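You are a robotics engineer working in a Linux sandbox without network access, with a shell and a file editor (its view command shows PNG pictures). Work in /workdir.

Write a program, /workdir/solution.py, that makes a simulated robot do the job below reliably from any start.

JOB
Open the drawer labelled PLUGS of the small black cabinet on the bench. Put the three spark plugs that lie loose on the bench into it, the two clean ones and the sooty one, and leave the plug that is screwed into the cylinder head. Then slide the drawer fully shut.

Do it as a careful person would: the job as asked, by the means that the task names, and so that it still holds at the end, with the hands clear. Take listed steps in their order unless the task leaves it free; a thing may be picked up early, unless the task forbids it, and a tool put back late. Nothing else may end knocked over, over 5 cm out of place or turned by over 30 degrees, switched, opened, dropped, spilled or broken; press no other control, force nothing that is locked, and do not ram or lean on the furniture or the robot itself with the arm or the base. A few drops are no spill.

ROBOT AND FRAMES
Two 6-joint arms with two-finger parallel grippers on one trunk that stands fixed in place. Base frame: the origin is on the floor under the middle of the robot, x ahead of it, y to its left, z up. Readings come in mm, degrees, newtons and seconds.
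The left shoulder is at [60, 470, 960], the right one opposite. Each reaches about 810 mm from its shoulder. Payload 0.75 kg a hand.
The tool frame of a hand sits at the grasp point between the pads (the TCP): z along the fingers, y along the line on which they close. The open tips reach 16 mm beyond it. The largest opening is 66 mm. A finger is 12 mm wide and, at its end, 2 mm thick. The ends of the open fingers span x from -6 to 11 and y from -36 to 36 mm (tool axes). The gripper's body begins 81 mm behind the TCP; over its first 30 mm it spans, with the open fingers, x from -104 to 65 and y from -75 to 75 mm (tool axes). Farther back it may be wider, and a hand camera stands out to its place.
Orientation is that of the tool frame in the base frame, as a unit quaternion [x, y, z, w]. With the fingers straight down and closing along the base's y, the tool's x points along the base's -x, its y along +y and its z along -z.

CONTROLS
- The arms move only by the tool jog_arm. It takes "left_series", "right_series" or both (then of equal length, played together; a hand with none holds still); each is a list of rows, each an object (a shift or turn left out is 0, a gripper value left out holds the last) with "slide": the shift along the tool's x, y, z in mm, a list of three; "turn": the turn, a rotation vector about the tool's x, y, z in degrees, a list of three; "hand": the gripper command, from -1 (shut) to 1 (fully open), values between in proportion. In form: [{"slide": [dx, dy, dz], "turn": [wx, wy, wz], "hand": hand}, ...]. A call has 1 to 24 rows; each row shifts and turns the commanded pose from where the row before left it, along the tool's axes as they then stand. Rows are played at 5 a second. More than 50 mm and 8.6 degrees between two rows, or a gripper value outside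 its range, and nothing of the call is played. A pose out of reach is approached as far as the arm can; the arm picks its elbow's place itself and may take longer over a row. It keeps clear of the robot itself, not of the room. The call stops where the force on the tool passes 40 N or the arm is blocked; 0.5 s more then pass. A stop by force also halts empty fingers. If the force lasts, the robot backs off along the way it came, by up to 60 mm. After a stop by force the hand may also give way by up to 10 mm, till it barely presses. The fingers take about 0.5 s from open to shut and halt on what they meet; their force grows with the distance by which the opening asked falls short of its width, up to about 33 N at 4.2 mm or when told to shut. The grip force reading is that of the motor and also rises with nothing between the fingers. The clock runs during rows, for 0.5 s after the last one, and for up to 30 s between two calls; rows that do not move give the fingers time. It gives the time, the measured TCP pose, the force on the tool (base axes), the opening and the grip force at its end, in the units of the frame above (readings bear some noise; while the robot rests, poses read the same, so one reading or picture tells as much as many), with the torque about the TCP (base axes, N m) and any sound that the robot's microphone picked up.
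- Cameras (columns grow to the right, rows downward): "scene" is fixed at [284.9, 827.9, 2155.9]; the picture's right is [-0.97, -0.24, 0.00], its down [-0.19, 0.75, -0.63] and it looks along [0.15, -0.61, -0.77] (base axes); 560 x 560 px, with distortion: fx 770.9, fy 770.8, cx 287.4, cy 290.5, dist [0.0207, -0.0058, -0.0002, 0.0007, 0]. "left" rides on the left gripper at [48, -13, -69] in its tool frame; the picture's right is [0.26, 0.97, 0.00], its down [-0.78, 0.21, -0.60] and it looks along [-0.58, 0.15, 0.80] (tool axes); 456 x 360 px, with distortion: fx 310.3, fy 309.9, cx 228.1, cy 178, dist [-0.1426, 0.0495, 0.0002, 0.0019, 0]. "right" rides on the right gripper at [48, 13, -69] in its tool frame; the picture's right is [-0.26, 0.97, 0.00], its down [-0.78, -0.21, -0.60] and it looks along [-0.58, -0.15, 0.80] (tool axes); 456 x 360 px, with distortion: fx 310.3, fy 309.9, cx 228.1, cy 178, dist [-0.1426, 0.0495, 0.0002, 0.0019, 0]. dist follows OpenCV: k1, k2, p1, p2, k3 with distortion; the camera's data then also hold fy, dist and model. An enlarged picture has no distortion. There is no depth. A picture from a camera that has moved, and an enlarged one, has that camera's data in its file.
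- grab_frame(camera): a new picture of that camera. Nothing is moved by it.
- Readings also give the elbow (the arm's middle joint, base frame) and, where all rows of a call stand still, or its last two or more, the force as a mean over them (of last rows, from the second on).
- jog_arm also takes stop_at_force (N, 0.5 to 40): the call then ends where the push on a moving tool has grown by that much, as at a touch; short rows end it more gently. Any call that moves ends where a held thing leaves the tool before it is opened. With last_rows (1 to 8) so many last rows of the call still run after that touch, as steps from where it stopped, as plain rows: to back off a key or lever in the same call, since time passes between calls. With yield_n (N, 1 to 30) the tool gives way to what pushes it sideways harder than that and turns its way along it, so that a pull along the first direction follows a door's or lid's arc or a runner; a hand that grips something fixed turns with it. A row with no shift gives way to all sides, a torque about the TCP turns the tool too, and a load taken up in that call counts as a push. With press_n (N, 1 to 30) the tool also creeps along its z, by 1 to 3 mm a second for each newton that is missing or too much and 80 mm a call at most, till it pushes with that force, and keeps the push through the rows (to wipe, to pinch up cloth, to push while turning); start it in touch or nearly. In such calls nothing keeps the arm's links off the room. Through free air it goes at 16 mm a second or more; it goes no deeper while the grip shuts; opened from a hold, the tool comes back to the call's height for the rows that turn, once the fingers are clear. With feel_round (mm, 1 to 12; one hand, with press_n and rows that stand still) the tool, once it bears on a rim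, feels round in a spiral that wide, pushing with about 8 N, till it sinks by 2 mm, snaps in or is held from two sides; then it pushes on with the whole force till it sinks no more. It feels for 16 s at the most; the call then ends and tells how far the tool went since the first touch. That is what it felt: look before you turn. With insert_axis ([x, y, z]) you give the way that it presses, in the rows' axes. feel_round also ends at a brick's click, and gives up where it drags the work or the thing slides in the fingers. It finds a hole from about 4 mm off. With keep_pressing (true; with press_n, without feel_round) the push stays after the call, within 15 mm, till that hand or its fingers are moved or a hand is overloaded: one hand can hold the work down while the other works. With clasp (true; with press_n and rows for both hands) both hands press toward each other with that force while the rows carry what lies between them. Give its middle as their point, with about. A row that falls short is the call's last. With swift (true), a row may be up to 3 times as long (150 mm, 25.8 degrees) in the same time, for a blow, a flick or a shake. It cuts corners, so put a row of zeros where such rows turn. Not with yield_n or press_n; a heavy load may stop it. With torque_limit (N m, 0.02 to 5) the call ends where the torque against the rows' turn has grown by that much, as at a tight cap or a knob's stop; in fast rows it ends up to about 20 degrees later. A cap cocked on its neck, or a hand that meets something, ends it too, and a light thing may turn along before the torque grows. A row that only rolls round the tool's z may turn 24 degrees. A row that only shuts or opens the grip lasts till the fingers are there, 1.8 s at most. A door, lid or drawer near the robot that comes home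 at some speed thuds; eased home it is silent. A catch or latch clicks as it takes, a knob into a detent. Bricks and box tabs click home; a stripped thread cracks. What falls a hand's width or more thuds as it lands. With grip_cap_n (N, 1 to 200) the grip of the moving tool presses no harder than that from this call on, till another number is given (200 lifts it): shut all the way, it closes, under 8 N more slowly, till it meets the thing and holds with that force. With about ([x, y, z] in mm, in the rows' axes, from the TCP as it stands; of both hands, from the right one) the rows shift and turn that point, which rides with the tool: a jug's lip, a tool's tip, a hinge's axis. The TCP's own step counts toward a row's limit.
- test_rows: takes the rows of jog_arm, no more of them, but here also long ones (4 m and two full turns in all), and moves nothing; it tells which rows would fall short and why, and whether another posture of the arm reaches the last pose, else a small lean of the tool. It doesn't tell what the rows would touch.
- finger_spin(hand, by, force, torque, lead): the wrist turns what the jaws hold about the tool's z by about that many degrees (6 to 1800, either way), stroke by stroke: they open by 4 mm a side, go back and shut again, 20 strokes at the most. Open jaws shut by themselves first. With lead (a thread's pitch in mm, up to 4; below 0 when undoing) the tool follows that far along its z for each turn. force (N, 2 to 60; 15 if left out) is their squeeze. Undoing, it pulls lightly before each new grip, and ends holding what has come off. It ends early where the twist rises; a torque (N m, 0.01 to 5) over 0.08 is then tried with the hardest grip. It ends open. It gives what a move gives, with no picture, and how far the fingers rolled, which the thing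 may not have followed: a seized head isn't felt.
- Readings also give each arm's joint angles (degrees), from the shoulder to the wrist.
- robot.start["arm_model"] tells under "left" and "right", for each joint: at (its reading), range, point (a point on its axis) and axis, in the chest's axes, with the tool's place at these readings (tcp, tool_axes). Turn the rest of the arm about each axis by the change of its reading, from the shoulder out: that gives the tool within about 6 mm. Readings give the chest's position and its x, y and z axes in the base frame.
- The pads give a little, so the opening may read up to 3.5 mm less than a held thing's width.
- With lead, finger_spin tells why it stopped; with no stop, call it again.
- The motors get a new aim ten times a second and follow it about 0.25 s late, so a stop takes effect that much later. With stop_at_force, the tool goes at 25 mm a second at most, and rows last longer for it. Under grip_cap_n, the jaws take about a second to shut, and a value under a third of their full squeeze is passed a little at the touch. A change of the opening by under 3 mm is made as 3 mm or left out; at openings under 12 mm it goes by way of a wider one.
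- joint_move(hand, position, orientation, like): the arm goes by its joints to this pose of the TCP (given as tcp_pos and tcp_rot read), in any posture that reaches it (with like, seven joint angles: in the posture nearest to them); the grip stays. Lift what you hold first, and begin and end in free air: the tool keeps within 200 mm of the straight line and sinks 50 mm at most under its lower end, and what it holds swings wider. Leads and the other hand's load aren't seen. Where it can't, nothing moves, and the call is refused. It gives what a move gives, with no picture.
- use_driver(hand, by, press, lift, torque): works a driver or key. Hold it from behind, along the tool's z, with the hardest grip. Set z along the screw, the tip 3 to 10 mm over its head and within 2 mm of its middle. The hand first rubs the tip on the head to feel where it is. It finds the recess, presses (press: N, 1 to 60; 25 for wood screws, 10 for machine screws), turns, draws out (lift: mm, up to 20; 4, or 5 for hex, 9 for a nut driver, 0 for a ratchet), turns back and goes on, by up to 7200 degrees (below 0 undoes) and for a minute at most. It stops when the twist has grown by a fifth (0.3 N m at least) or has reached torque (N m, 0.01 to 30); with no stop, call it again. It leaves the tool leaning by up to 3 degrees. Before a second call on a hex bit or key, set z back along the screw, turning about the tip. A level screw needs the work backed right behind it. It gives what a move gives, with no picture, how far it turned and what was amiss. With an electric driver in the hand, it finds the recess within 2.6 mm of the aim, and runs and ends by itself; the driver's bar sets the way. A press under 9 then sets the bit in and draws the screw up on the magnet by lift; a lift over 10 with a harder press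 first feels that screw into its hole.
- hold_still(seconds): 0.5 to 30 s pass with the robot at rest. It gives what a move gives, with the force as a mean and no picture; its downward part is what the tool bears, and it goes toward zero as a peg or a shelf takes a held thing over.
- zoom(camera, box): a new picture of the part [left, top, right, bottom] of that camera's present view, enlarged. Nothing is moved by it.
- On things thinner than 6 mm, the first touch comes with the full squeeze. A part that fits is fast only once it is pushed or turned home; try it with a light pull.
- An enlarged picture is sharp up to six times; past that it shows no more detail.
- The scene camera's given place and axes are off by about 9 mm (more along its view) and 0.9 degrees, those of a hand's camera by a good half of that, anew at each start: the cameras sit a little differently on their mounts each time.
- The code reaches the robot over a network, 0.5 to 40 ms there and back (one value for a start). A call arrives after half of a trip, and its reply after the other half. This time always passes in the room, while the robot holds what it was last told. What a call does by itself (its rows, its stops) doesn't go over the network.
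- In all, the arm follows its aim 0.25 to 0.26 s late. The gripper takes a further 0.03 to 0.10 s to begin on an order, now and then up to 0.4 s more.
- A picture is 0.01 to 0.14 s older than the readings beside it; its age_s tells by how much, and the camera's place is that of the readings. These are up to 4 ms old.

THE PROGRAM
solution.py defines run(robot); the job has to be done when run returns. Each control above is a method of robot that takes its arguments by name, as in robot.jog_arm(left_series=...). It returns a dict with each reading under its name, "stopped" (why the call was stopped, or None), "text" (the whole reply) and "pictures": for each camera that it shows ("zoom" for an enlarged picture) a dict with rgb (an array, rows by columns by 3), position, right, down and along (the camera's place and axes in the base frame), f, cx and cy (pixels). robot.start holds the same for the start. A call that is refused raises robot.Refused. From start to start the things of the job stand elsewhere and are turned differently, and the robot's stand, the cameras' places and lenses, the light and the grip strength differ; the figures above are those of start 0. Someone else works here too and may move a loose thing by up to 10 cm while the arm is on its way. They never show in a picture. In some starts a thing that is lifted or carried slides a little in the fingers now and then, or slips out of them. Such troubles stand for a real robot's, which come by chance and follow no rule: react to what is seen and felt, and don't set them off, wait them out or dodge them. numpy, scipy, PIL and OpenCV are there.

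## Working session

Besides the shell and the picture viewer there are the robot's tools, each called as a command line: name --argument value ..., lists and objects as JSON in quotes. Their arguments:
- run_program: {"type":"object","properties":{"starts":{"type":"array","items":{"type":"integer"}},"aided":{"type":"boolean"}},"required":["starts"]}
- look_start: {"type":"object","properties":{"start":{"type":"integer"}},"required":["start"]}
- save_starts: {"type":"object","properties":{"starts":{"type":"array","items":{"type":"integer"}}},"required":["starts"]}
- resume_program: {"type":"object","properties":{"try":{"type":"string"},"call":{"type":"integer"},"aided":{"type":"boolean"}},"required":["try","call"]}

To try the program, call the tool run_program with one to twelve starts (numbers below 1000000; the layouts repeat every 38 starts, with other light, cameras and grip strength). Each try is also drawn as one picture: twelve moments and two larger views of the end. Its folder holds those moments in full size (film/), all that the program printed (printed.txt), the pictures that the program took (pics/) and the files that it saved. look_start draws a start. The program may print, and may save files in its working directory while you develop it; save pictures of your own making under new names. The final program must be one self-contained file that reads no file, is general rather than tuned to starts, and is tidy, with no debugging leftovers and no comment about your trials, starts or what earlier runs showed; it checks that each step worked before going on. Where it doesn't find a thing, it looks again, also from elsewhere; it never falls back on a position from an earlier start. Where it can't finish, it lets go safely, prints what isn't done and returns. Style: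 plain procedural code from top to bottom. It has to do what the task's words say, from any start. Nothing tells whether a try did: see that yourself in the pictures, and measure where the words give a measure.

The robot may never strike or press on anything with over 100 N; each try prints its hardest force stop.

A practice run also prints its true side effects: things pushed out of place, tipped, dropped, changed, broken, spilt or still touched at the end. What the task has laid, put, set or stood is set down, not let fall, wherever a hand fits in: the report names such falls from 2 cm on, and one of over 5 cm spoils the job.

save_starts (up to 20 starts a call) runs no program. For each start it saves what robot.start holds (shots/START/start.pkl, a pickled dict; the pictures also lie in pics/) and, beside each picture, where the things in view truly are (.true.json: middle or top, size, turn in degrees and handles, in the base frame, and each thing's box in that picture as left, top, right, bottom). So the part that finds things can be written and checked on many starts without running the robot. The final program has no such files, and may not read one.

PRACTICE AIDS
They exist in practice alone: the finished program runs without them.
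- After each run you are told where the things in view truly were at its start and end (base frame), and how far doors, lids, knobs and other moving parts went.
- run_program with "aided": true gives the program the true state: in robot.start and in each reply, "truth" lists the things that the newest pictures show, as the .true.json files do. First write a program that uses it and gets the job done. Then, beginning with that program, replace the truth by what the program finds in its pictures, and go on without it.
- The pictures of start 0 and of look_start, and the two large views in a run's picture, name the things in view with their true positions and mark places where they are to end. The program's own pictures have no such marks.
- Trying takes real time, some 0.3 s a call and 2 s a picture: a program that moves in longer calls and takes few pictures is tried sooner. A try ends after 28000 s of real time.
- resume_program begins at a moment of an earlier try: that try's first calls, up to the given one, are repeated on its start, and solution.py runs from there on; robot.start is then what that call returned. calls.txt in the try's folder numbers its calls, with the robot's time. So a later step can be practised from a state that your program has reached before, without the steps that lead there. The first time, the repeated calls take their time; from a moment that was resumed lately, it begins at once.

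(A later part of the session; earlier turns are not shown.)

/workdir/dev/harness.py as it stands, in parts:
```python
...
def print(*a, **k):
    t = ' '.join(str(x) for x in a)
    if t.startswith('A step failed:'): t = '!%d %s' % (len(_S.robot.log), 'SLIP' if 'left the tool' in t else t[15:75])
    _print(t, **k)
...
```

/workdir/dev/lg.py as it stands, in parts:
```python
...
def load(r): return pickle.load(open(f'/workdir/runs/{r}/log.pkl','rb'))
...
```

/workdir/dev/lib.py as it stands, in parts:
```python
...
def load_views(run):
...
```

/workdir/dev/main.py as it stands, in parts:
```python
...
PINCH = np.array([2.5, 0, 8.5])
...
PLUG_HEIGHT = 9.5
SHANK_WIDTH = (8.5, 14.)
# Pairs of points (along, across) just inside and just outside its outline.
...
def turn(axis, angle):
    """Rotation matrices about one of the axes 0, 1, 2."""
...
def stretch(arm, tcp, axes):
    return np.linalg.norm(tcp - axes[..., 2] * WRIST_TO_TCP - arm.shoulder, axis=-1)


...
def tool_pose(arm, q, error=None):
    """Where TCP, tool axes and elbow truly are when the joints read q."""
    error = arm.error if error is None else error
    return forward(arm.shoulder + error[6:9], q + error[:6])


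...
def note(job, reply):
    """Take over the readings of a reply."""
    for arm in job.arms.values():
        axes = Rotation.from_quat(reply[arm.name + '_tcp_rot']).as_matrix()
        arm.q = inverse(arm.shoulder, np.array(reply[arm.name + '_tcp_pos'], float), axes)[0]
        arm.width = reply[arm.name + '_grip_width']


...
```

run_program --starts '[111,35,102,21,2,0,48,37]' --aided true

```text
start 111: the program ran to its end; ended at 644 s after 255 calls; force stops 0; side effects: none; picture: runs/031_start111/film.png
truly, at the start (base frame, mm): plugs drawer middle [695.0, -134.0, 1073.0], slid to 0.0 (shut 0.0, open 121.0); spark plug middle [562.0, -332.0, 930.0], turned -140.0 degrees; bench drawers drawer7 top [706.0, -134.0, 1062.0], turned -90.0 degrees; sooty spark plug middle [660.0, 122.0, 930.0], turned -30.0 degrees; spark plug middle [552.0, 13.0, 930.0], turned -68.0 degrees; nuts drawer middle [695.0, -346.0, 1073.0], slid to 0.0 (shut 0.0, open 121.0); needles drawer middle [695.0, -345.0, 1009.0], slid to 0.0 (shut 0.0, open 121.0)
truly, at the end (base frame, mm): plugs drawer middle [703.0, -131.0, 1073.0], slid to 0.0 (shut 0.0, open 121.0); bench drawers drawer7 top [715.0, -132.0, 1062.0], turned -91.0 degrees; sooty spark plug middle [704.0, -107.0, 1072.0], turned -11.0 degrees; nuts drawer middle [697.0, -343.0, 1073.0], slid to 0.0 (shut 0.0, open 121.0); needles drawer middle [697.0, -343.0, 1009.0], slid to 0.0 (shut 0.0, open 121.0)
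truly, parts that move: plugs drawer slides from 0 (shut) to 121 (open) mm: 0 at the start, 0 to 119.2 on the way, 0 at the end; nuts drawer slides from 0 (shut) to 121 (open) mm: 0 at the start, 0 to 0 on the way, 0 at the end; needles drawer slides from 0 (shut) to 121 (open) mm: 0 at the start, 0 to 0 on the way, 0 at the end; fuses drawer slides from 0 (shut) to 121 (open) mm: 0 at the start, 0 to 0 on the way, 0 at the end; springs drawer slides from 0 (shut) to 121 (open) mm: 0 at the start, 0 to 0 on the way, 0 at the end; jets drawer slides from 0 (shut) to 121 (open) mm: 0 at the start, 0 to 0 on the way, 0 at the end; floats drawer slides from 0 (shut) to 121 (open) mm: 0 at the start, 0 to 0 on the way, 0 at the end; gaskets drawer slides from 0 (shut) to 121 (open) mm: 0 at the start, 0 to 0 on the way, 0 at the end
[ 627. -130. 1097.]
44 l [-81 159] 298 c57 [-106  120] ok
62 r [-104  115] 3 c37 [-103  -88] ok
86 l [ 22 265] 329 c59 [-106  120] ok
107 r [-107  117] 3 c37 [ -99 -350] ok
out 120.8 [0. 1.]
147 r [ -53 -191] 221 c13 IN ok seen 1
176 r [-102  -89] 46 c19 IN ok seen 2
205 r [ -99 -353] 293 c16 IN ok seen 3
out -0.1 [7. 5.]

start 35: the program ran to its end; ended at 744 s after 284 calls; force stops 0; side effects: none; picture: runs/031_start35/film.png
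truly, at the start (base frame, mm): plugs drawer middle [695.0, -134.0, 1073.0], slid to 0.0 (shut 0.0, open 121.0); spark plug middle [562.0, -332.0, 930.0], turned -140.0 degrees; sooty spark plug middle [660.0, 122.0, 930.0], turned -30.0 degrees; spark plug middle [552.0, 13.0, 930.0], turned -68.0 degrees; nuts drawer middle [695.0, -346.0, 1073.0], slid to 0.0 (shut 0.0, open 121.0); needles drawer middle [695.0, -345.0, 1009.0], slid to 0.0 (shut 0.0, open 121.0)
truly, at the end (base frame, mm): plugs drawer middle [703.0, -132.0, 1073.0], slid to 0.0 (shut 0.0, open 121.0); sooty spark plug middle [703.0, -144.0, 1072.0], turned -1.0 degrees; nuts drawer middle [698.0, -344.0, 1073.0], slid to 0.0 (shut 0.0, open 121.0); needles drawer middle [698.0, -344.0, 1009.0], slid to 0.0 (shut 0.0, open 121.0)
truly, parts that move: plugs drawer slides from 0 (shut) to 121 (open) mm: 0 at the start, 0 to 120.1 on the way, 0 at the end; nuts drawer slides from 0 (shut) to 121 (open) mm: 0 at the start, 0 to 0 on the way, 0 at the end; needles drawer slides from 0 (shut) to 121 (open) mm: 0 at the start, 0 to 0 on the way, 0 at the end; fuses drawer slides from 0 (shut) to 121 (open) mm: 0 at the start, 0 to 0 on the way, 0 at the end; springs drawer slides from 0 (shut) to 121 (open) mm: 0 at the start, 0 to 0 on the way, 0 at the end; clips drawer slides from 0 (shut) to 121 (open) mm: 0 at the start, 0 to 0 on the way, 0 at the end; jets drawer slides from 0 (shut) to 121 (open) mm: 0 at the start, 0 to 0 on the way, 0 at the end; floats drawer slides from 0 (shut) to 121 (open) mm: 0 at the start, 0 to 0 on the way, 0 at the end
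[ 627. -130. 1097.]
46 l [-82 160] 296 c57 [-106  120] !54 SLIP
61 l [-80 145] 306 c57 [-106  120] ok
78 r [-104  116] 5 c36 [-103  -88] ok
105 l [ 23 265] 327 c60 [-106  120] !114 the fingers missed the plug
120 l [ 25 268] 326 c60 [-106  120] !127 the fingers missed the plug
133 l [ 26 267] 330 c60 [-106  120] ok
148 r [-108  117] 1 c37 [ -99 -350] ok
out 122.9 [-1. -1.]
188 r [ -55 -189] 221 c12 IN ok seen 1
210 r [-104  -89] 47 c12 IN ok seen 2
237 r [-103 -350] 293 c11 IN ok seen 3
out 0.3 [8. 4.]

start 102: the program ran to its end; ended at 800 s after 311 calls; force stops 0; side effects: none; picture: runs/031_start102/film.png
truly, at the start (base frame, mm): plugs drawer middle [645.0, -84.0, 1073.0], slid to 0.0 (shut 0.0, open 121.0); spark plug middle [571.0, -425.0, 930.0], turned -18.0 degrees; sooty spark plug middle [493.0, 264.0, 930.0], turned 117.0 degrees; spark plug middle [650.0, 85.0, 930.0], turned 57.0 degrees; nuts drawer middle [645.0, -296.0, 1073.0], slid to 0.0 (shut 0.0, open 121.0); needles drawer middle [645.0, -295.0, 1009.0], slid to 0.0 (shut 0.0, open 121.0); nut middle [687.0, -280.0, 1067.0], turned -91.0 degrees; gaskets drawer middle [645.0, -295.0, 945.0], slid to 0.0 (shut 0.0, open 121.0); additive bottle cap middle [740.0, -530.0, 1129.0], turned -90.0 degrees; fuses drawer middle [645.0, -190.0, 1073.0], slid to 0.0 (shut 0.0, open 121.0); screwdriver middle [690.0, 426.0, 931.0], turned -90.0 degrees
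truly, at the end (base frame, mm): plugs drawer middle [648.0, -85.0, 1073.0], slid to -0.0 (shut 0.0, open 121.0); spark plug middle [665.0, -103.0, 1072.0], turned 21.0 degrees; nuts drawer middle [647.0, -297.0, 1073.0], slid to 0.0 (shut 0.0, open 121.0); needles drawer middle [647.0, -297.0, 1009.0], slid to 0.0 (shut 0.0, open 121.0); nut middle [689.0, -281.0, 1067.0], turned -91.0 degrees; gaskets drawer middle [647.0, -297.0, 945.0], slid to 0.0 (shut 0.0, open 121.0); additive bottle cap middle [740.0, -530.0, 1129.0], turned -90.0 degrees; fuses drawer middle [647.0, -191.0, 1073.0], slid to 0.0 (shut 0.0, open 121.0)
truly, parts that move: plugs drawer slides from 0 (shut) to 121 (open) mm: 0 at the start, 0 to 112.4 on the way, -0 at the end; nuts drawer slides from 0 (shut) to 121 (open) mm: 0 at the start, 0 to 0 on the way, 0 at the end; needles drawer slides from 0 (shut) to 121 (open) mm: 0 at the start, 0 to 0 on the way, 0 at the end; gaskets drawer slides from 0 (shut) to 121 (open) mm: 0 at the start, 0 to 0 on the way, 0 at the end; fuses drawer slides from 0 (shut) to 121 (open) mm: 0 at the start, 0 to 0 on the way, 0 at the end; clips drawer slides from 0 (shut) to 121 (open) mm: 0 at the start, 0 to 0 on the way, 0 at the end; springs drawer slides from 0 (shut) to 121 (open) mm: 0 at the start, 0 to 0 on the way, 0 at the end; floats drawer slides from 0 (shut) to 121 (open) mm: 0 at the start, 0 to 0 on the way, 0 at the end
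[ 587.  -68. 1088.]
56 l [-78 335] 116 c49 [-84  80] ok
82 r [-82  79] 179 c32 [ -84 -160] ok
101 l [ 68 157] 58 c141 [-105  116] !113 the fingers missed the plug
119 l [ 55 173] 10 c70W [-105  116] ok
141 r [-107  110] 29 c41 [-103 -392] !144 a plug is not where it was
152 l [-58 174] 18 c61 [-87 208] ok
174 r [-83 204] 219 c46 [ -87 -408] ok
out 112.9 [-6. -1.]
216 r [ -20 -343] 344 c15 IN ok seen 1
243 r [ -77 -160] 181 c13 IN ok seen 2
265 r [ -77 -413] 134 c15 IN ok seen 3
out 0.0 [3. 0.]

start 21: the program ran to its end; ended at 821 s after 312 calls; force stops 0; side effects: none; picture: runs/031_start21/film.png
truly, at the start (base frame, mm): plugs drawer middle [645.0, -84.0, 1073.0], slid to 0.0 (shut 0.0, open 121.0); spark plug middle [541.0, -295.0, 930.0], turned -112.0 degrees; sooty spark plug middle [544.0, 222.0, 930.0], turned -53.0 degrees; spark plug middle [610.0, 118.0, 930.0], turned 85.0 degrees; nuts drawer middle [645.0, -296.0, 1073.0], slid to 0.0 (shut 0.0, open 121.0); needles drawer middle [645.0, -295.0, 1009.0], slid to 0.0 (shut 0.0, open 121.0); gaskets drawer middle [645.0, -295.0, 945.0], slid to 0.0 (shut 0.0, open 121.0); additive bottle cap middle [740.0, -530.0, 1129.0], turned -90.0 degrees; screwdriver middle [690.0, 426.0, 931.0], turned -90.0 degrees
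truly, at the end (base frame, mm): plugs drawer middle [649.0, -82.0, 1073.0], slid to 0.0 (shut 0.0, open 121.0); spark plug middle [681.0, -94.0, 1072.0], turned 38.0 degrees; nuts drawer middle [646.0, -294.0, 1073.0], slid to 0.0 (shut 0.0, open 121.0); needles drawer middle [646.0, -294.0, 1009.0], slid to 0.0 (shut 0.0, open 121.0); gaskets drawer middle [646.0, -294.0, 945.0], slid to 0.0 (shut 0.0, open 121.0); additive bottle cap middle [740.0, -530.0, 1129.0], turned -90.0 degrees
truly, parts that move: plugs drawer slides from 0 (shut) to 121 (open) mm: 0 at the start, 0 to 117.6 on the way, 0 at the end; nuts drawer slides from 0 (shut) to 121 (open) mm: 0 at the start, 0 to 0 on the way, 0 at the end; needles drawer slides from 0 (shut) to 121 (open) mm: 0 at the start, 0 to 0 on the way, 0 at the end; gaskets drawer slides from 0 (shut) to 121 (open) mm: 0 at the start, 0 to 0 on the way, 0 at the end; fuses drawer slides from 0 (shut) to 121 (open) mm: 0 at the start, 0 to 0 on the way, 0 at the end; clips drawer slides from 0 (shut) to 121 (open) mm: 0 at the start, 0 to 0 on the way, 0 at the end; springs drawer slides from 0 (shut) to 121 (open) mm: 0 at the start, 0 to 0 on the way, 0 at the end; floats drawer slides from 0 (shut) to 121 (open) mm: 0 at the start, 0 to 0 on the way, 0 at the end
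[ 579.  -89. 1092.]
44 r [ -29 -200] 248 c34 [ -59 -160] ok
68 l [-37 317] 306 c51 [-87 208] ok
91 r [-86 205] 223 c35 [ -84 -280] !95 a plug is not where it was
102 l [-23 243] 229 c51 [-84  80] ok
122 r [-81  79] 179 c31 [ -84 -280] ok
141 l [ 34 188] 83 c57 [-85 164] ok
168 r [-81 163] 199 c37 [ -60 -396] ok
out 117.0 [-2. -1.]
215 r [ -57 -159] 179 c8 IN ok seen 1
240 r [ -85 -281] 179 c11 IN ok seen 2
265 r [ -59 -394] 203 c16 IN ok seen 3
out 0.6 [5. 3.]

start 2: the program ran to its end; ended at 600 s after 237 calls; force stops 2, the hardest at 40 N; side effects: none; picture: runs/031_start2/film.png
truly, at the start (base frame, mm): plugs drawer middle [645.0, -84.0, 1073.0], slid to 0.0 (shut 0.0, open 121.0); spark plug middle [463.0, -251.0, 930.0], turned -3.0 degrees; sooty spark plug middle [494.0, 256.0, 930.0], turned 107.0 degrees; spark plug middle [591.0, 30.0, 930.0], turned -36.0 degrees; nuts drawer middle [645.0, -296.0, 1073.0], slid to 0.0 (shut 0.0, open 121.0); needles drawer middle [645.0, -295.0, 1009.0], slid to 0.0 (shut 0.0, open 121.0); gaskets drawer middle [645.0, -295.0, 945.0], slid to 0.0 (shut 0.0, open 121.0); screwdriver middle [690.0, 426.0, 931.0], turned -90.0 degrees
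truly, at the end (base frame, mm): plugs drawer middle [652.0, -83.0, 1073.0], slid to 0.0 (shut 0.0, open 121.0); sooty spark plug middle [644.0, -60.0, 1072.0], turned 6.0 degrees; spark plug middle [655.0, -104.0, 1072.0], turned 3.0 degrees; nuts drawer middle [648.0, -295.0, 1073.0], slid to 0.0 (shut 0.0, open 121.0); needles drawer middle [648.0, -295.0, 1009.0], slid to 0.0 (shut 0.0, open 121.0); gaskets drawer middle [648.0, -295.0, 945.0], slid to 0.0 (shut 0.0, open 121.0)
truly, parts that move: plugs drawer slides from 0 (shut) to 121 (open) mm: 0 at the start, 0 to 120.8 on the way, 0 at the end; nuts drawer slides from 0 (shut) to 121 (open) mm: 0 at the start, 0 to 0 on the way, 0 at the end; needles drawer slides from 0 (shut) to 121 (open) mm: 0 at the start, 0 to 0 on the way, 0 at the end; gaskets drawer slides from 0 (shut) to 121 (open) mm: 0 at the start, 0 to 0 on the way, 0 at the end; fuses drawer slides from 0 (shut) to 121 (open) mm: 0 at the start, 0 to 0 on the way, 0 at the end; clips drawer slides from 0 (shut) to 121 (open) mm: 0 at the start, 0 to 0 on the way, 0 at the end; springs drawer slides from 0 (shut) to 121 (open) mm: 0 at the start, 0 to 0 on the way, 0 at the end; floats drawer slides from 0 (shut) to 121 (open) mm: 0 at the start, 0 to 0 on the way, 0 at the end
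[ 574.  -86. 1093.]
43 l [-79 327] 108 c50 [-87 208] ok
67 r [-86 206] 224 c35 [ -84 -280] ok
86 l [  5 119] 327 c55 [-105  156] ok
105 r [-104  154] 24 c39 [ -80 -396] [stop@106 in row 5 (right hand): the force on the tool passed ]
[stop@113 in row 5 (right hand): the force on the tool passed ]
ok
out 121.9 [0. 0.]
147 r [-124 -170] 1 c8 IN ok seen 1
167 r [ -79 -281] 179 c11 IN ok seen 2
189 r [ -83 -398] 340 c15 IN ok seen 3
out 0.2 [7. 3.]

start 0: the program ran to its end; ended at 532 s after 208 calls; force stops 0; side effects: none; picture: runs/031_start0/film.png
truly, at the start (base frame, mm): plugs drawer middle [645.0, 116.0, 1073.0], slid to 0.0 (shut 0.0, open 121.0); spark plug middle [533.0, -145.0, 930.0], turned 71.0 degrees; sooty spark plug middle [641.0, 248.0, 930.0], turned -90.0 degrees; spark plug middle [492.0, 224.0, 930.0], turned 136.0 degrees
truly, at the end (base frame, mm): plugs drawer middle [652.0, 114.0, 1073.0], slid to 0.0 (shut 0.0, open 121.0)
truly, parts that move: plugs drawer slides from 0 (shut) to 121 (open) mm: 0 at the start, 0 to 120.1 on the way, 0 at the end; nuts drawer slides from 0 (shut) to 121 (open) mm: 0 at the start, 0 to 0 on the way, 0 at the end; needles drawer slides from 0 (shut) to 121 (open) mm: 0 at the start, 0 to 0 on the way, 0 at the end; fuses drawer slides from 0 (shut) to 121 (open) mm: 0 at the start, 0 to 0 on the way, 0 at the end; gaskets drawer slides from 0 (shut) to 121 (open) mm: 0 at the start, 0 to 0 on the way, 0 at the end; clips drawer slides from 0 (shut) to 121 (open) mm: 0 at the start, 0 to 0 on the way, 0 at the end; floats drawer slides from 0 (shut) to 121 (open) mm: 0 at the start, 0 to 0 on the way, 0 at the end; springs drawer slides from 0 (shut) to 121 (open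) mm: 0 at the start, 0 to 0 on the way, 0 at the end
[ 574.  116. 1092.]
53 r [ -46 -273] 73 c51 [-106 -120] ok
73 l [-104 -116] 356 c30 [-81 240] ok
out 120.0 [-1.  1.]
112 l [ 66 144] 271 c16 IN ok seen 1
137 l [-74  98] 136 c12 IN ok seen 2
160 l [-85 239] 354 c9 IN ok seen 3
out 0.2 [ 6. -2.]

start 48: the program ran to its end; ended at 762 s after 304 calls; force stops 0; side effects: none; picture: runs/031_start48/film.png
truly, at the start (base frame, mm): plugs drawer middle [645.0, 116.0, 1073.0], slid to 0.0 (shut 0.0, open 121.0); spark plug middle [467.0, -251.0, 930.0], turned -114.0 degrees; sooty spark plug middle [658.0, 233.0, 930.0], turned -92.0 degrees; spark plug middle [598.0, 361.0, 930.0], turned -34.0 degrees
truly, at the end (base frame, mm): plugs drawer middle [658.0, 114.0, 1073.0], slid to 0.0 (shut 0.0, open 121.0); sooty spark plug middle [684.0, 126.0, 1072.0], turned -36.0 degrees
truly, parts that move: plugs drawer slides from 0 (shut) to 121 (open) mm: 0 at the start, 0 to 120.4 on the way, 0 at the end; nuts drawer slides from 0 (shut) to 121 (open) mm: 0 at the start, 0 to 0 on the way, 0 at the end; needles drawer slides from 0 (shut) to 121 (open) mm: 0 at the start, 0 to 0 on the way, 0 at the end; fuses drawer slides from 0 (shut) to 121 (open) mm: 0 at the start, 0 to 0 on the way, 0 at the end; gaskets drawer slides from 0 (shut) to 121 (open) mm: 0 at the start, 0 to 0 on the way, 0 at the end; clips drawer slides from 0 (shut) to 121 (open) mm: 0 at the start, 0 to 0 on the way, 0 at the end; floats drawer slides from 0 (shut) to 121 (open) mm: 0 at the start, 0 to 0 on the way, 0 at the end; springs drawer slides from 0 (shut) to 121 (open) mm: 0 at the start, 0 to 0 on the way, 0 at the end
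[ 571.  123. 1092.]
63 r [-104 -355] 247 c42 [ -84 -120] ok
84 l [ -83 -119] 183 c26 [-70 109] ok
out 120.3 [-0. -0.]
126 l [ 82 128] 269 c31W IN !129 a plug is not where it was
135 l [-70 110] 87 c5 IN ok seen 1
160 l [ 11 252] 326 c7 IN ok seen 2
out -0.1 [6. 1.]
208 RAKE l [121 177] 274 [-19. -51.   0.]
219 l [119 138] 311 c64TW [-82 128] ok
out 120.3 [6. 1.]
261 l [-81 124] 295 c12 IN ok seen 3
out -0.3 [12. -0.]

start 37: the program ran to its end; ended at 887 s after 379 calls; force stops 0; side effects: none; picture: runs/031_start37/film.png
truly, at the start (base frame, mm): plugs drawer middle [645.0, -84.0, 1073.0], slid to 0.0 (shut 0.0, open 121.0); spark plug middle [515.0, -141.0, 930.0], turned 100.0 degrees; sooty spark plug middle [503.0, 51.0, 930.0], turned -10.0 degrees; spark plug middle [491.0, -42.0, 930.0], turned -133.0 degrees; nuts drawer middle [645.0, -296.0, 1073.0], slid to 0.0 (shut 0.0, open 121.0); needles drawer middle [645.0, -295.0, 1009.0], slid to 0.0 (shut 0.0, open 121.0); gaskets drawer middle [645.0, -295.0, 945.0], slid to 0.0 (shut 0.0, open 121.0); screwdriver middle [690.0, 426.0, 931.0], turned -90.0 degrees
truly, at the end (base frame, mm): plugs drawer middle [658.0, -81.0, 1073.0], slid to 0.0 (shut 0.0, open 121.0); spark plug middle [658.0, -75.0, 1072.0], turned 12.0 degrees; sooty spark plug middle [659.0, -50.0, 1072.0], turned 1.0 degrees; nuts drawer middle [650.0, -293.0, 1073.0], slid to 0.0 (shut 0.0, open 121.0); needles drawer middle [650.0, -293.0, 1009.0], slid to 0.0 (shut 0.0, open 121.0); gaskets drawer middle [650.0, -293.0, 945.0], slid to 0.0 (shut 0.0, open 121.0)
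truly, parts that move: plugs drawer slides from 0 (shut) to 121 (open) mm: 0 at the start, 0 to 120.9 on the way, 0 at the end; nuts drawer slides from 0 (shut) to 121 (open) mm: 0 at the start, 0 to 0 on the way, 0 at the end; needles drawer slides from 0 (shut) to 121 (open) mm: 0 at the start, 0 to 0 on the way, 0 at the end; gaskets drawer slides from 0 (shut) to 121 (open) mm: 0 at the start, 0 to 0 on the way, 0 at the end; fuses drawer slides from 0 (shut) to 121 (open) mm: 0 at the start, 0 to 0 on the way, 0 at the end; clips drawer slides from 0 (shut) to 121 (open) mm: 0 at the start, 0 to 0 on the way, 0 at the end; springs drawer slides from 0 (shut) to 121 (open) mm: 0 at the start, 0 to 0 on the way, 0 at the end; floats drawer slides from 0 (shut) to 121 (open) mm: 0 at the start, 0 to 0 on the way, 0 at the end
[ 574.  -87. 1091.]
40 r [-79  51] 231 c28 [ -87 -208] !44 a plug is not where it was
50 r [-64  25] 232 c34 [ -91 -230] ok
75 r [-62 -70] 97 c40 [ -66 -390] ok
95 r [-85 137] 351 c46W [-106 -120] ok
out 120.8 [ 1. -0.]
145 r [-108 -118] 0 c10 IN ok seen 1
166 r [ -90 -228] 249 c8 IN !176 SLIP
183 r [ -63 -391] 249 c8 IN !192 SLIP
200 r [ -65 -393] 249 c8 IN ok seen 2
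out -0.2 [7. 2.]
247 RAKE r [ -30 -168] 66 [-66.   5.  -3.]
out 120.9 [7. 2.]
283 r [ -95 -162] 62 c14 IN ok seen 2
seen 3
out 0.0 [14.  4.]
```

```bash
cd /workdir/dev; cp main.py old/main_v6.py; python - <<'E'
from lib import *
run='031_start35'
job,vs=load_views(run)
log=pickle.load(open(f'/workdir/runs/{run}/log.pkl','rb'))
for i in list(range(107,114))+list(range(122,127))+list(range(135,141)):
    n,kw,d=log[i]
    if n!='jog_arm': continue
    arm=job.arms['left']; note(job,d)
    tcp,axes,_=tool_pose(arm,arm.q); tip=tcp+axes@PINCH
    t=min([t for t in d['truth'] if t['name'].endswith('spark plug')],key=lambda t:np.linalg.norm(t['centre']-tip))
    print(i,len(kw['left_series']),((tip-t['centre'])@turn(2,np.radians(t['yaw']))).round(),'s',round(stretch(arm,tcp,axes)),np.array(d['left_ft_force']).round(),d['left_grip_width'],t['centre'],t['yaw'],t['tilt'])
E
```

```text
108 13 [ 2.  5. 13.] s 566 [-25.  15.  -3.] 34.0 [660.0, 122.0, 930.0] -30.0 0
109 2 [ 2.  4. 11.] s 566 [ 6. -4.  6.] 34.0 [660.0, 122.0, 930.0] -30.0 0
110 5 [8. 5. 4.] s 571 [-27.  14.  -3.] 34.0 [660.0, 122.0, 930.0] -30.0 0
111 3 [9. 2. 4.] s 571 [ 3. -1.  4.] 14.8 [662.0, 126.0, 930.0] -30.0 2
112 3 [9. 2. 4.] s 571 [-1.  1.  2.] 33.9 [662.0, 125.0, 930.0] -30.0 0
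113 14 [-34.   5.  44.] s 539 [13. -9. -3.] 33.9 [662.0, 125.0, 930.0] -30.0 0
122 11 [-1.  5. 12.] s 563 [-22.  13.  -2.] 33.9 [662.0, 125.0, 930.0] -30.0 0
123 6 [8. 4. 4.] s 571 [-26.  16.  -2.] 33.9 [662.0, 125.0, 930.0] -30.0 0
124 3 [9. 2. 5.] s 572 [-12.   7.   2.] 14.1 [663.0, 127.0, 930.0] -31.0 1
125 3 [9. 2. 5.] s 572 [-5.  2.  3.] 34.1 [663.0, 127.0, 930.0] -31.0 0
126 12 [-32.   0.  46.] s 543 [ 25. -13.   2.] 34.1 [663.0, 127.0, 930.0] -31.0 0
135 11 [ 1.  2. 13.] s 565 [-25.  14.  -3.] 34.0 [663.0, 127.0, 930.0] -31.0 0
136 6 [11.  2.  5.] s 573 [-26.  16.  -3.] 34.0 [663.0, 127.0, 930.0] -31.0 0
137 3 [12.  3.  5.] s 572 [-20.  10.  -0.] 10.9 [662.0, 126.0, 930.0] -30.0 0
138 8 [11.  3.  6.] s 569 [ 26. -16.   1.] 10.9 [662.0, 126.0, 983.0] -30.0 6
139 17 [13.  3.  7.] s 584 [-18.  26.  -6.] 10.8 [554.0, -16.0, 991.0] -4.0 15
140 7 [14.  2.  5.] s 584 [-18.  25.  -4.] 10.8 [534.0, -12.0, 940.0] -1.0 8
```

```bash
cd /workdir/dev; python - <<'E'
import pickle,glob,numpy as np
for pat in ('030','031','027'):
    W=[]
    for p in glob.glob(f'/workdir/runs/{pat}_*/log.pkl'):
        for n,kw,d in pickle.load(open(p,'rb')):
            if n=='jog_arm':
                h='left' if 'left_series' in kw else 'right'
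                if kw[h+'_series'][0].get('hand')==-1 and d[h+'_tcp_pos'][2]<1000: W.append(d[h+'_grip_width'])
    v,c=np.unique(np.round(np.array(W)*2)/2,return_counts=True); print(pat,dict(zip(v.tolist(),c.tolist())))
E
```

```text
030 {12.0: 70, 12.5: 44, 14.0: 1}
031 {0.0: 1, 10.5: 33, 11.0: 21, 11.5: 2, 12.0: 1, 12.5: 1, 14.0: 1, 15.0: 1}
027 {10.5: 43, 11.0: 15, 15.0: 1}
```

```bash
cd /workdir/dev; sed -i 's/SHANK_WIDTH = (8.5, 14.)/SHANK_WIDTH = (8.5, 13.5)/' main.py; cp main.py old/main_v6.py; cp main.py ../solution.py; python - <<'E'
import ast,re
s=open('/workdir/solution.py').read(); t=ast.parse(s)
names=[n.name for n in t.body if isinstance(n,(ast.FunctionDef,ast.ClassDef))]+[x.id for n in t.body if isinstance(n,ast.Assign) for x in n.targets]
print('unused',[n for n in names if len(re.findall(r'\b%s\b'%n,s))<2], 'longest',max(map(len,s.splitlines())), 'files' ,re.findall(r'pickle|truth|\bopen\(',s))
E
md5sum ../solution.py
```

```text
unused ['run'] longest 120 files []
930e1c72cdc70a654e989bb109b9123c  ../solution.py
```

run_program --starts '[112,113,114,115,116,117,118,119,120,121,122,123]'

```text
start 112: the program ran to its end; ended at 523 s after 207 calls; force stops 0; side effects: none; picture: runs/032_start112/film.png
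truly, at the start (base frame, mm): plugs drawer middle [645.0, 116.0, 1073.0], slid to 0.0 (shut 0.0, open 121.0); spark plug middle [540.0, -118.0, 930.0], turned -72.0 degrees; sooty spark plug middle [583.0, 235.0, 930.0], turned -137.0 degrees; spark plug middle [665.0, 305.0, 930.0], turned -82.0 degrees
truly, at the end (base frame, mm): plugs drawer middle [653.0, 113.0, 1073.0], slid to 0.0 (shut 0.0, open 121.0)
truly, parts that move: plugs drawer slides from 0 (shut) to 121 (open) mm: 0 at the start, 0 to 120.6 on the way, 0 at the end; nuts drawer slides from 0 (shut) to 121 (open) mm: 0 at the start, 0 to 0 on the way, 0 at the end; needles drawer slides from 0 (shut) to 121 (open) mm: 0 at the start, 0 to 0 on the way, 0 at the end; fuses drawer slides from 0 (shut) to 121 (open) mm: 0 at the start, 0 to 0 on the way, 0 at the end; gaskets drawer slides from 0 (shut) to 121 (open) mm: 0 at the start, 0 to 0 on the way, 0 at the end; clips drawer slides from 0 (shut) to 121 (open) mm: 0 at the start, 0 to 0 on the way, 0 at the end; floats drawer slides from 0 (shut) to 121 (open) mm: 0 at the start, 0 to 0 on the way, 0 at the end; springs drawer slides from 0 (shut) to 121 (open) mm: 0 at the start, 0 to 0 on the way, 0 at the end

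start 113: the program ran to its end; ended at 596 s after 238 calls; force stops 0; side effects: none; picture: runs/032_start113/film.png
truly, at the start (base frame, mm): plugs drawer middle [645.0, -84.0, 1073.0], slid to 0.0 (shut 0.0, open 121.0); spark plug middle [515.0, -141.0, 930.0], turned 100.0 degrees; sooty spark plug middle [503.0, 51.0, 930.0], turned -10.0 degrees; spark plug middle [491.0, -42.0, 930.0], turned -133.0 degrees; nuts drawer middle [645.0, -296.0, 1073.0], slid to -0.0 (shut 0.0, open 121.0); needles drawer middle [645.0, -295.0, 1009.0], slid to 0.0 (shut 0.0, open 121.0); gaskets drawer middle [645.0, -295.0, 945.0], slid to 0.0 (shut 0.0, open 121.0); screwdriver middle [690.0, 426.0, 931.0], turned -90.0 degrees
truly, at the end (base frame, mm): plugs drawer middle [649.0, -81.0, 1073.0], slid to 0.0 (shut 0.0, open 121.0); sooty spark plug middle [658.0, -70.0, 1072.0], turned 22.0 degrees; nuts drawer middle [646.0, -293.0, 1073.0], slid to 0.0 (shut 0.0, open 121.0); needles drawer middle [646.0, -293.0, 1009.0], slid to 0.0 (shut 0.0, open 121.0); gaskets drawer middle [646.0, -293.0, 945.0], slid to 0.0 (shut 0.0, open 121.0); additive bottle cap middle [740.0, -530.0, 1129.0], turned -90.0 degrees
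truly, parts that move: plugs drawer slides from 0 (shut) to 121 (open) mm: 0 at the start, 0 to 117.9 on the way, 0 at the end; nuts drawer slides from 0 (shut) to 121 (open) mm: -0 at the start, -0 to -0 on the way, 0 at the end; needles drawer slides from 0 (shut) to 121 (open) mm: 0 at the start, 0 to 0 on the way, 0 at the end; gaskets drawer slides from 0 (shut) to 121 (open) mm: 0 at the start, 0 to 0 on the way, 0 at the end; fuses drawer slides from 0 (shut) to 121 (open) mm: 0 at the start, 0 to 0 on the way, 0 at the end; clips drawer slides from 0 (shut) to 121 (open) mm: 0 at the start, 0 to 0 on the way, 0 at the end; springs drawer slides from 0 (shut) to 121 (open) mm: 0 at the start, 0 to 0 on the way, 0 at the end; floats drawer slides from 0 (shut) to 121 (open) mm: 0 at the start, 0 to 0 on the way, 0 at the end
A step failed: the right arm stopped in row 8 (right hand): the held thing left the tool; the commanded pose is now the measured one

start 114: the program ran to its end; ended at 533 s after 212 calls; force stops 0; side effects: none; picture: runs/032_start114/film.png
truly, at the start (base frame, mm): plugs drawer middle [645.0, 116.0, 1073.0], slid to 0.0 (shut 0.0, open 121.0); spark plug middle [533.0, -145.0, 930.0], turned 71.0 degrees; sooty spark plug middle [641.0, 248.0, 930.0], turned -90.0 degrees; spark plug middle [492.0, 224.0, 930.0], turned 136.0 degrees
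truly, at the end (base frame, mm): plugs drawer middle [651.0, 114.0, 1073.0], slid to 0.0 (shut 0.0, open 121.0); spark plug middle [634.0, 89.0, 1072.0], turned -19.0 degrees
truly, parts that move: plugs drawer slides from 0 (shut) to 121 (open) mm: 0 at the start, 0 to 120.8 on the way, 0 at the end; nuts drawer slides from 0 (shut) to 121 (open) mm: 0 at the start, 0 to 0 on the way, 0 at the end; needles drawer slides from 0 (shut) to 121 (open) mm: 0 at the start, 0 to 0 on the way, 0 at the end; fuses drawer slides from 0 (shut) to 121 (open) mm: 0 at the start, 0 to 0 on the way, 0 at the end; gaskets drawer slides from 0 (shut) to 121 (open) mm: 0 at the start, 0 to 0 on the way, 0 at the end; clips drawer slides from 0 (shut) to 121 (open) mm: 0 at the start, 0 to 0 on the way, 0 at the end; floats drawer slides from 0 (shut) to 121 (open) mm: 0 at the start, 0 to 0 on the way, 0 at the end; springs drawer slides from 0 (shut) to 121 (open) mm: 0 at the start, 0 to 0 on the way, 0 at the end

start 115: the program ran to its end; ended at 747 s after 281 calls; force stops 0; side effects: none; picture: runs/032_start115/film.png
truly, at the start (base frame, mm): plugs drawer middle [645.0, 116.0, 1073.0], slid to 0.0 (shut 0.0, open 121.0); spark plug middle [470.0, -165.0, 930.0], turned 121.0 degrees; sooty spark plug middle [539.0, 380.0, 930.0], turned -132.0 degrees; spark plug middle [654.0, 328.0, 930.0], turned 47.0 degrees
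truly, at the end (base frame, mm): plugs drawer middle [651.0, 114.0, 1073.0], slid to -0.0 (shut 0.0, open 121.0)
truly, parts that move: plugs drawer slides from 0 (shut) to 121 (open) mm: 0 at the start, 0 to 119.1 on the way, -0 at the end; nuts drawer slides from 0 (shut) to 121 (open) mm: 0 at the start, 0 to 0 on the way, 0 at the end; fuses drawer slides from 0 (shut) to 121 (open) mm: 0 at the start, 0 to 0 on the way, 0 at the end; needles drawer slides from 0 (shut) to 121 (open) mm: 0 at the start, 0 to 0 on the way, 0 at the end; gaskets drawer slides from 0 (shut) to 121 (open) mm: 0 at the start, 0 to 0 on the way, 0 at the end; clips drawer slides from 0 (shut) to 121 (open) mm: -0 at the start, -0 to -0 on the way, 0 at the end; floats drawer slides from 0 (shut) to 121 (open) mm: 0 at the start, 0 to 0 on the way, 0 at the end; springs drawer slides from 0 (shut) to 121 (open) mm: 0 at the start, 0 to 0 on the way, 0 at the end
A step failed: a plug is not where it was
A step failed: the left arm stopped in row 7 (left hand): the held thing left the tool; the commanded pose is now the measured one
A step failed: the left arm stopped in row 6 (left hand): the held thing left the tool; the commanded pose is now the measured one

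start 116: the program ran to its end; ended at 617 s after 246 calls; force stops 2, the hardest at 40 N; side effects: none; picture: runs/032_start116/film.png
truly, at the start (base frame, mm): plugs drawer middle [645.0, -84.0, 1073.0], slid to 0.0 (shut 0.0, open 121.0); spark plug middle [463.0, -251.0, 930.0], turned -3.0 degrees; sooty spark plug middle [494.0, 256.0, 930.0], turned 107.0 degrees; spark plug middle [591.0, 30.0, 930.0], turned -36.0 degrees; nuts drawer middle [645.0, -296.0, 1073.0], slid to 0.0 (shut 0.0, open 121.0); needles drawer middle [645.0, -295.0, 1009.0], slid to 0.0 (shut 0.0, open 121.0); gaskets drawer middle [645.0, -295.0, 945.0], slid to 0.0 (shut 0.0, open 121.0); screwdriver middle [690.0, 426.0, 931.0], turned -90.0 degrees
truly, at the end (base frame, mm): plugs drawer middle [649.0, -83.0, 1073.0], slid to 0.0 (shut 0.0, open 121.0); spark plug middle [654.0, -61.0, 1072.0], turned 2.0 degrees; sooty spark plug middle [650.0, -88.0, 1072.0], turned 12.0 degrees; spark plug middle [677.0, -101.0, 1072.0], turned 19.0 degrees; nuts drawer middle [647.0, -295.0, 1073.0], slid to 0.0 (shut 0.0, open 121.0); needles drawer middle [647.0, -295.0, 1009.0], slid to 0.0 (shut 0.0, open 121.0); gaskets drawer middle [647.0, -295.0, 945.0], slid to 0.0 (shut 0.0, open 121.0); screwdriver middle [690.0, 426.0, 931.0], turned -90.0 degrees
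truly, parts that move: plugs drawer slides from 0 (shut) to 121 (open) mm: 0 at the start, 0 to 116.1 on the way, 0 at the end; nuts drawer slides from 0 (shut) to 121 (open) mm: 0 at the start, 0 to 0 on the way, 0 at the end; needles drawer slides from 0 (shut) to 121 (open) mm: 0 at the start, 0 to 0 on the way, 0 at the end; gaskets drawer slides from 0 (shut) to 121 (open) mm: 0 at the start, 0 to 0 on the way, 0 at the end; fuses drawer slides from 0 (shut) to 121 (open) mm: 0 at the start, 0 to 0 on the way, 0 at the end; clips drawer slides from 0 (shut) to 121 (open) mm: 0 at the start, 0 to 0 on the way, 0 at the end; springs drawer slides from 0 (shut) to 121 (open) mm: 0 at the start, 0 to 0 on the way, 0 at the end; floats drawer slides from 0 (shut) to 121 (open) mm: 0 at the start, 0 to 0 on the way, 0 at the end

start 117: the program ran to its end; ended at 604 s after 240 calls; force stops 0; side effects: none; picture: runs/032_start117/film.png
truly, at the start (base frame, mm): plugs drawer middle [645.0, -34.0, 1073.0], slid to 0.0 (shut 0.0, open 121.0); spark plug middle [508.0, -288.0, 930.0], turned -96.0 degrees; sooty spark plug middle [490.0, 78.0, 930.0], turned -48.0 degrees; spark plug middle [509.0, 163.0, 930.0], turned -172.0 degrees; nuts drawer middle [645.0, -246.0, 1073.0], slid to 0.0 (shut 0.0, open 121.0); needles drawer middle [645.0, -245.0, 1009.0], slid to 0.0 (shut 0.0, open 121.0)
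truly, at the end (base frame, mm): plugs drawer middle [651.0, -31.0, 1073.0], slid to 0.0 (shut 0.0, open 121.0); sooty spark plug middle [636.0, -4.0, 1072.0], turned -22.0 degrees; spark plug middle [633.0, -26.0, 1077.0], turned -26.0 degrees; nuts drawer middle [647.0, -243.0, 1073.0], slid to 0.0 (shut 0.0, open 121.0); needles drawer middle [647.0, -243.0, 1009.0], slid to 0.0 (shut 0.0, open 121.0)
truly, parts that move: plugs drawer slides from 0 (shut) to 121 (open) mm: 0 at the start, 0 to 120.6 on the way, 0 at the end; nuts drawer slides from 0 (shut) to 121 (open) mm: 0 at the start, 0 to 0 on the way, 0 at the end; needles drawer slides from 0 (shut) to 121 (open) mm: 0 at the start, 0 to 0 on the way, 0 at the end; fuses drawer slides from 0 (shut) to 121 (open) mm: 0 at the start, 0 to 0 on the way, 0 at the end; clips drawer slides from 0 (shut) to 121 (open) mm: -0 at the start, -0 to -0 on the way, 0 at the end; springs drawer slides from 0 (shut) to 121 (open) mm: 0 at the start, 0 to 0 on the way, 0 at the end; floats drawer slides from 0 (shut) to 121 (open) mm: 0 at the start, 0 to 0 on the way, 0 at the end; gaskets drawer slides from 0 (shut) to 121 (open) mm: 0 at the start, 0 to 0 on the way, 0 at the end
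A step failed: a plug is not where it was

start 118: the program ran to its end; ended at 647 s after 251 calls; force stops 0; side effects: none; picture: runs/032_start118/film.png
truly, at the start (base frame, mm): plugs drawer middle [695.0, -84.0, 1073.0], slid to 0.0 (shut 0.0, open 121.0); spark plug middle [550.0, -328.0, 930.0], turned 118.0 degrees; sooty spark plug middle [639.0, 278.0, 930.0], turned 177.0 degrees; spark plug middle [527.0, 169.0, 930.0], turned -176.0 degrees; nuts drawer middle [695.0, -296.0, 1073.0], slid to 0.0 (shut 0.0, open 121.0)
truly, at the end (base frame, mm): plugs drawer middle [701.0, -82.0, 1073.0], slid to 0.0 (shut 0.0, open 121.0); sooty spark plug middle [705.0, -50.0, 1072.0], turned 14.0 degrees; spark plug middle [681.0, -87.0, 1072.0], turned 39.0 degrees; nuts drawer middle [697.0, -294.0, 1073.0], slid to 0.0 (shut 0.0, open 121.0)
truly, parts that move: plugs drawer slides from 0 (shut) to 121 (open) mm: 0 at the start, 0 to 119.8 on the way, 0 at the end; nuts drawer slides from 0 (shut) to 121 (open) mm: 0 at the start, 0 to 0 on the way, 0 at the end; fuses drawer slides from 0 (shut) to 121 (open) mm: 0 at the start, 0 to 0 on the way, 0 at the end; clips drawer slides from 0 (shut) to 121 (open) mm: 0 at the start, 0 to 0 on the way, 0 at the end; springs drawer slides from 0 (shut) to 121 (open) mm: 0 at the start, 0 to 0 on the way, 0 at the end; needles drawer slides from 0 (shut) to 121 (open) mm: 0 at the start, 0 to 0 on the way, 0 at the end; floats drawer slides from 0 (shut) to 121 (open) mm: 0 at the start, 0 to 0 on the way, 0 at the end; jets drawer slides from 0 (shut) to 121 (open) mm: 0 at the start, 0 to 0 on the way, 0 at the end
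A step failed: a plug is not where it was

start 119: the program ran to its end; ended at 883 s after 343 calls; force stops 0; side effects: none; picture: runs/032_start119/film.png
truly, at the start (base frame, mm): plugs drawer middle [645.0, -184.0, 1073.0], slid to 0.0 (shut 0.0, open 121.0); spark plug middle [528.0, -336.0, 930.0], turned -30.0 degrees; sooty spark plug middle [565.0, 80.0, 930.0], turned -37.0 degrees; spark plug middle [509.0, -109.0, 930.0], turned -135.0 degrees; nuts drawer middle [645.0, -396.0, 1073.0], slid to 0.0 (shut 0.0, open 121.0); needles drawer middle [645.0, -395.0, 1009.0], slid to 0.0 (shut 0.0, open 121.0); fuses drawer middle [645.0, -290.0, 1073.0], slid to 0.0 (shut 0.0, open 121.0); gaskets drawer middle [645.0, -395.0, 945.0], slid to 0.0 (shut 0.0, open 121.0); clips drawer middle [645.0, -289.0, 1009.0], slid to 0.0 (shut 0.0, open 121.0); nut middle [716.0, -411.0, 1067.0], turned -91.0 degrees; nut middle [716.0, -380.0, 1067.0], turned -90.0 degrees; black parts cabinet middle [665.0, -290.0, 1020.0], turned -90.0 degrees; floats drawer middle [645.0, -289.0, 945.0], slid to 0.0 (shut 0.0, open 121.0); washer middle [670.0, -279.0, 999.0], turned -87.0 degrees
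truly, at the end (base frame, mm): plugs drawer middle [653.0, -184.0, 1073.0], slid to 0.0 (shut 0.0, open 121.0); nuts drawer middle [649.0, -396.0, 1073.0], slid to 0.0 (shut 0.0, open 121.0); needles drawer middle [649.0, -396.0, 1009.0], slid to 0.0 (shut 0.0, open 121.0); fuses drawer middle [651.0, -290.0, 1073.0], slid to 0.0 (shut 0.0, open 121.0); gaskets drawer middle [649.0, -396.0, 945.0], slid to 0.0 (shut 0.0, open 121.0); clips drawer middle [651.0, -290.0, 1009.0], slid to 0.0 (shut 0.0, open 121.0); nut middle [720.0, -413.0, 1067.0], turned -92.0 degrees; nut middle [721.0, -381.0, 1067.0], turned -91.0 degrees; black parts cabinet middle [671.0, -291.0, 1020.0], turned -91.0 degrees; floats drawer middle [651.0, -290.0, 945.0], slid to 0.0 (shut 0.0, open 121.0); washer middle [676.0, -280.0, 999.0], turned -88.0 degrees
truly, parts that move: plugs drawer slides from 0 (shut) to 121 (open) mm: 0 at the start, 0 to 120 on the way, 0 at the end; nuts drawer slides from 0 (shut) to 121 (open) mm: 0 at the start, 0 to 0 on the way, 0 at the end; needles drawer slides from 0 (shut) to 121 (open) mm: 0 at the start, 0 to 0 on the way, 0 at the end; fuses drawer slides from 0 (shut) to 121 (open) mm: 0 at the start, 0 to 0 on the way, 0 at the end; gaskets drawer slides from 0 (shut) to 121 (open) mm: 0 at the start, 0 to 0 on the way, 0 at the end; clips drawer slides from 0 (shut) to 121 (open) mm: 0 at the start, 0 to 0 on the way, 0 at the end; floats drawer slides from 0 (shut) to 121 (open) mm: 0 at the start, 0 to 0 on the way, 0 at the end; springs drawer slides from 0 (shut) to 121 (open) mm: 0 at the start, 0 to 0 on the way, 0 at the end
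A step failed: the right arm stopped in row 7 (right hand): the held thing left the tool; the commanded pose is now the measured one
A step failed: the right arm stopped in row 6 (right hand): the held thing left the tool; the commanded pose is now the measured one
A step failed: the right arm stopped in row 6 (right hand): the held thing left the tool; the commanded pose is now the measured one

start 120: the program ran to its end; ended at 584 s after 228 calls; force stops 0; side effects: none; picture: runs/032_start120/film.png
truly, at the start (base frame, mm): plugs drawer middle [645.0, 116.0, 1073.0], slid to 0.0 (shut 0.0, open 121.0); spark plug middle [590.0, -256.0, 930.0], turned -5.0 degrees; sooty spark plug middle [587.0, 313.0, 930.0], turned 84.0 degrees; spark plug middle [454.0, 328.0, 930.0], turned -125.0 degrees
truly, at the end (base frame, mm): plugs drawer middle [649.0, 116.0, 1073.0], slid to -0.0 (shut 0.0, open 121.0)
truly, parts that move: plugs drawer slides from 0 (shut) to 121 (open) mm: 0 at the start, 0 to 120 on the way, -0 at the end; nuts drawer slides from 0 (shut) to 121 (open) mm: -0 at the start, -0 to -0 on the way, 0 at the end; needles drawer slides from 0 (shut) to 121 (open) mm: 0 at the start, 0 to 0 on the way, 0 at the end; fuses drawer slides from 0 (shut) to 121 (open) mm: 0 at the start, 0 to 0 on the way, 0 at the end; gaskets drawer slides from 0 (shut) to 121 (open) mm: 0 at the start, 0 to 0 on the way, 0 at the end; clips drawer slides from 0 (shut) to 121 (open) mm: 0 at the start, 0 to 0 on the way, 0 at the end; floats drawer slides from 0 (shut) to 121 (open) mm: 0 at the start, 0 to 0 on the way, 0 at the end; springs drawer slides from 0 (shut) to 121 (open) mm: 0 at the start, 0 to 0 on the way, 0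 at the end
A step failed: a plug is not where it was

start 121: the program ran to its end; ended at 697 s after 278 calls; force stops 0; side effects: none; picture: runs/032_start121/film.png
truly, at the start (base frame, mm): plugs drawer middle [645.0, -84.0, 1073.0], slid to 0.0 (shut 0.0, open 121.0); spark plug middle [489.0, -302.0, 930.0], turned -62.0 degrees; sooty spark plug middle [464.0, 130.0, 930.0], turned -10.0 degrees; spark plug middle [634.0, 154.0, 930.0], turned 84.0 degrees; nuts drawer middle [645.0, -296.0, 1073.0], slid to -0.0 (shut 0.0, open 121.0); needles drawer middle [645.0, -295.0, 1009.0], slid to 0.0 (shut 0.0, open 121.0); gaskets drawer middle [645.0, -295.0, 945.0], slid to 0.0 (shut 0.0, open 121.0); additive bottle cap middle [740.0, -530.0, 1129.0], turned -90.0 degrees
truly, at the end (base frame, mm): plugs drawer middle [651.0, -83.0, 1073.0], slid to 0.0 (shut 0.0, open 121.0); spark plug middle [643.0, -105.0, 1072.0], turned 14.0 degrees; nuts drawer middle [648.0, -295.0, 1073.0], slid to 0.0 (shut 0.0, open 121.0); needles drawer middle [648.0, -295.0, 1009.0], slid to 0.0 (shut 0.0, open 121.0); gaskets drawer middle [648.0, -295.0, 945.0], slid to 0.0 (shut 0.0, open 121.0); additive bottle cap middle [740.0, -530.0, 1129.0], turned -90.0 degrees
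truly, parts that move: plugs drawer slides from 0 (shut) to 121 (open) mm: 0 at the start, 0 to 118.9 on the way, 0 at the end; nuts drawer slides from 0 (shut) to 121 (open) mm: -0 at the start, -0 to -0 on the way, 0 at the end; needles drawer slides from 0 (shut) to 121 (open) mm: 0 at the start, 0 to 0 on the way, 0 at the end; gaskets drawer slides from 0 (shut) to 121 (open) mm: 0 at the start, 0 to 0 on the way, 0 at the end; fuses drawer slides from 0 (shut) to 121 (open) mm: 0 at the start, 0 to 0 on the way, 0 at the end; clips drawer slides from 0 (shut) to 121 (open) mm: 0 at the start, 0 to 0 on the way, 0 at the end; springs drawer slides from 0 (shut) to 121 (open) mm: 0 at the start, 0 to 0 on the way, 0 at the end; floats drawer slides from 0 (shut) to 121 (open) mm: 0 at the start, 0 to 0 on the way, 0 at the end
A step failed: the right arm stopped in row 10 (right hand): the held thing left the tool; the commanded pose is now the measured one

start 122: the program ran to its end; ended at 524 s after 209 calls; force stops 0; side effects: none; picture: runs/032_start122/film.png
truly, at the start (base frame, mm): plugs drawer middle [645.0, 116.0, 1073.0], slid to 0.0 (shut 0.0, open 121.0); spark plug middle [518.0, -222.0, 930.0], turned -64.0 degrees; sooty spark plug middle [576.0, 372.0, 930.0], turned 123.0 degrees; spark plug middle [595.0, 257.0, 930.0], turned 23.0 degrees
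truly, at the end (base frame, mm): plugs drawer middle [653.0, 113.0, 1073.0], slid to 0.0 (shut 0.0, open 121.0)
truly, parts that move: plugs drawer slides from 0 (shut) to 121 (open) mm: 0 at the start, 0 to 119.6 on the way, 0 at the end; nuts drawer slides from 0 (shut) to 121 (open) mm: 0 at the start, 0 to 0 on the way, 0 at the end; needles drawer slides from 0 (shut) to 121 (open) mm: 0 at the start, 0 to 0 on the way, 0 at the end; fuses drawer slides from 0 (shut) to 121 (open) mm: 0 at the start, 0 to 0 on the way, 0 at the end; gaskets drawer slides from 0 (shut) to 121 (open) mm: 0 at the start, 0 to 0 on the way, 0 at the end; clips drawer slides from 0 (shut) to 121 (open) mm: 0 at the start, 0 to 0 on the way, 0 at the end; floats drawer slides from 0 (shut) to 121 (open) mm: 0 at the start, 0 to 0 on the way, 0 at the end; springs drawer slides from 0 (shut) to 121 (open) mm: 0 at the start, 0 to 0 on the way, 0 at the end

start 123: the program ran to its end; ended at 566 s after 224 calls; force stops 0; side effects: none; picture: runs/032_start123/film.png
truly, at the start (base frame, mm): plugs drawer middle [645.0, 116.0, 1073.0], slid to 0.0 (shut 0.0, open 121.0); spark plug middle [465.0, -191.0, 930.0], turned -111.0 degrees; sooty spark plug middle [566.0, 417.0, 930.0], turned 148.0 degrees; spark plug middle [601.0, 323.0, 930.0], turned 163.0 degrees
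truly, at the end (base frame, mm): plugs drawer middle [651.0, 115.0, 1073.0], slid to 0.0 (shut 0.0, open 121.0)
truly, parts that move: plugs drawer slides from 0 (shut) to 121 (open) mm: 0 at the start, 0 to 120.9 on the way, 0 at the end; nuts drawer slides from 0 (shut) to 121 (open) mm: 0 at the start, 0 to 0 on the way, 0 at the end; needles drawer slides from 0 (shut) to 121 (open) mm: 0 at the start, 0 to 0 on the way, 0 at the end; fuses drawer slides from 0 (shut) to 121 (open) mm: 0 at the start, 0 to 0 on the way, 0 at the end; gaskets drawer slides from 0 (shut) to 121 (open) mm: 0 at the start, 0 to 0 on the way, 0 at the end; clips drawer slides from 0 (shut) to 121 (open) mm: 0 at the start, 0 to 0 on the way, 0 at the end; floats drawer slides from 0 (shut) to 121 (open) mm: 0 at the start, 0 to 0 on the way, 0 at the end; springs drawer slides from 0 (shut) to 121 (open) mm: 0 at the start, 0 to 0 on the way, 0 at the end
```

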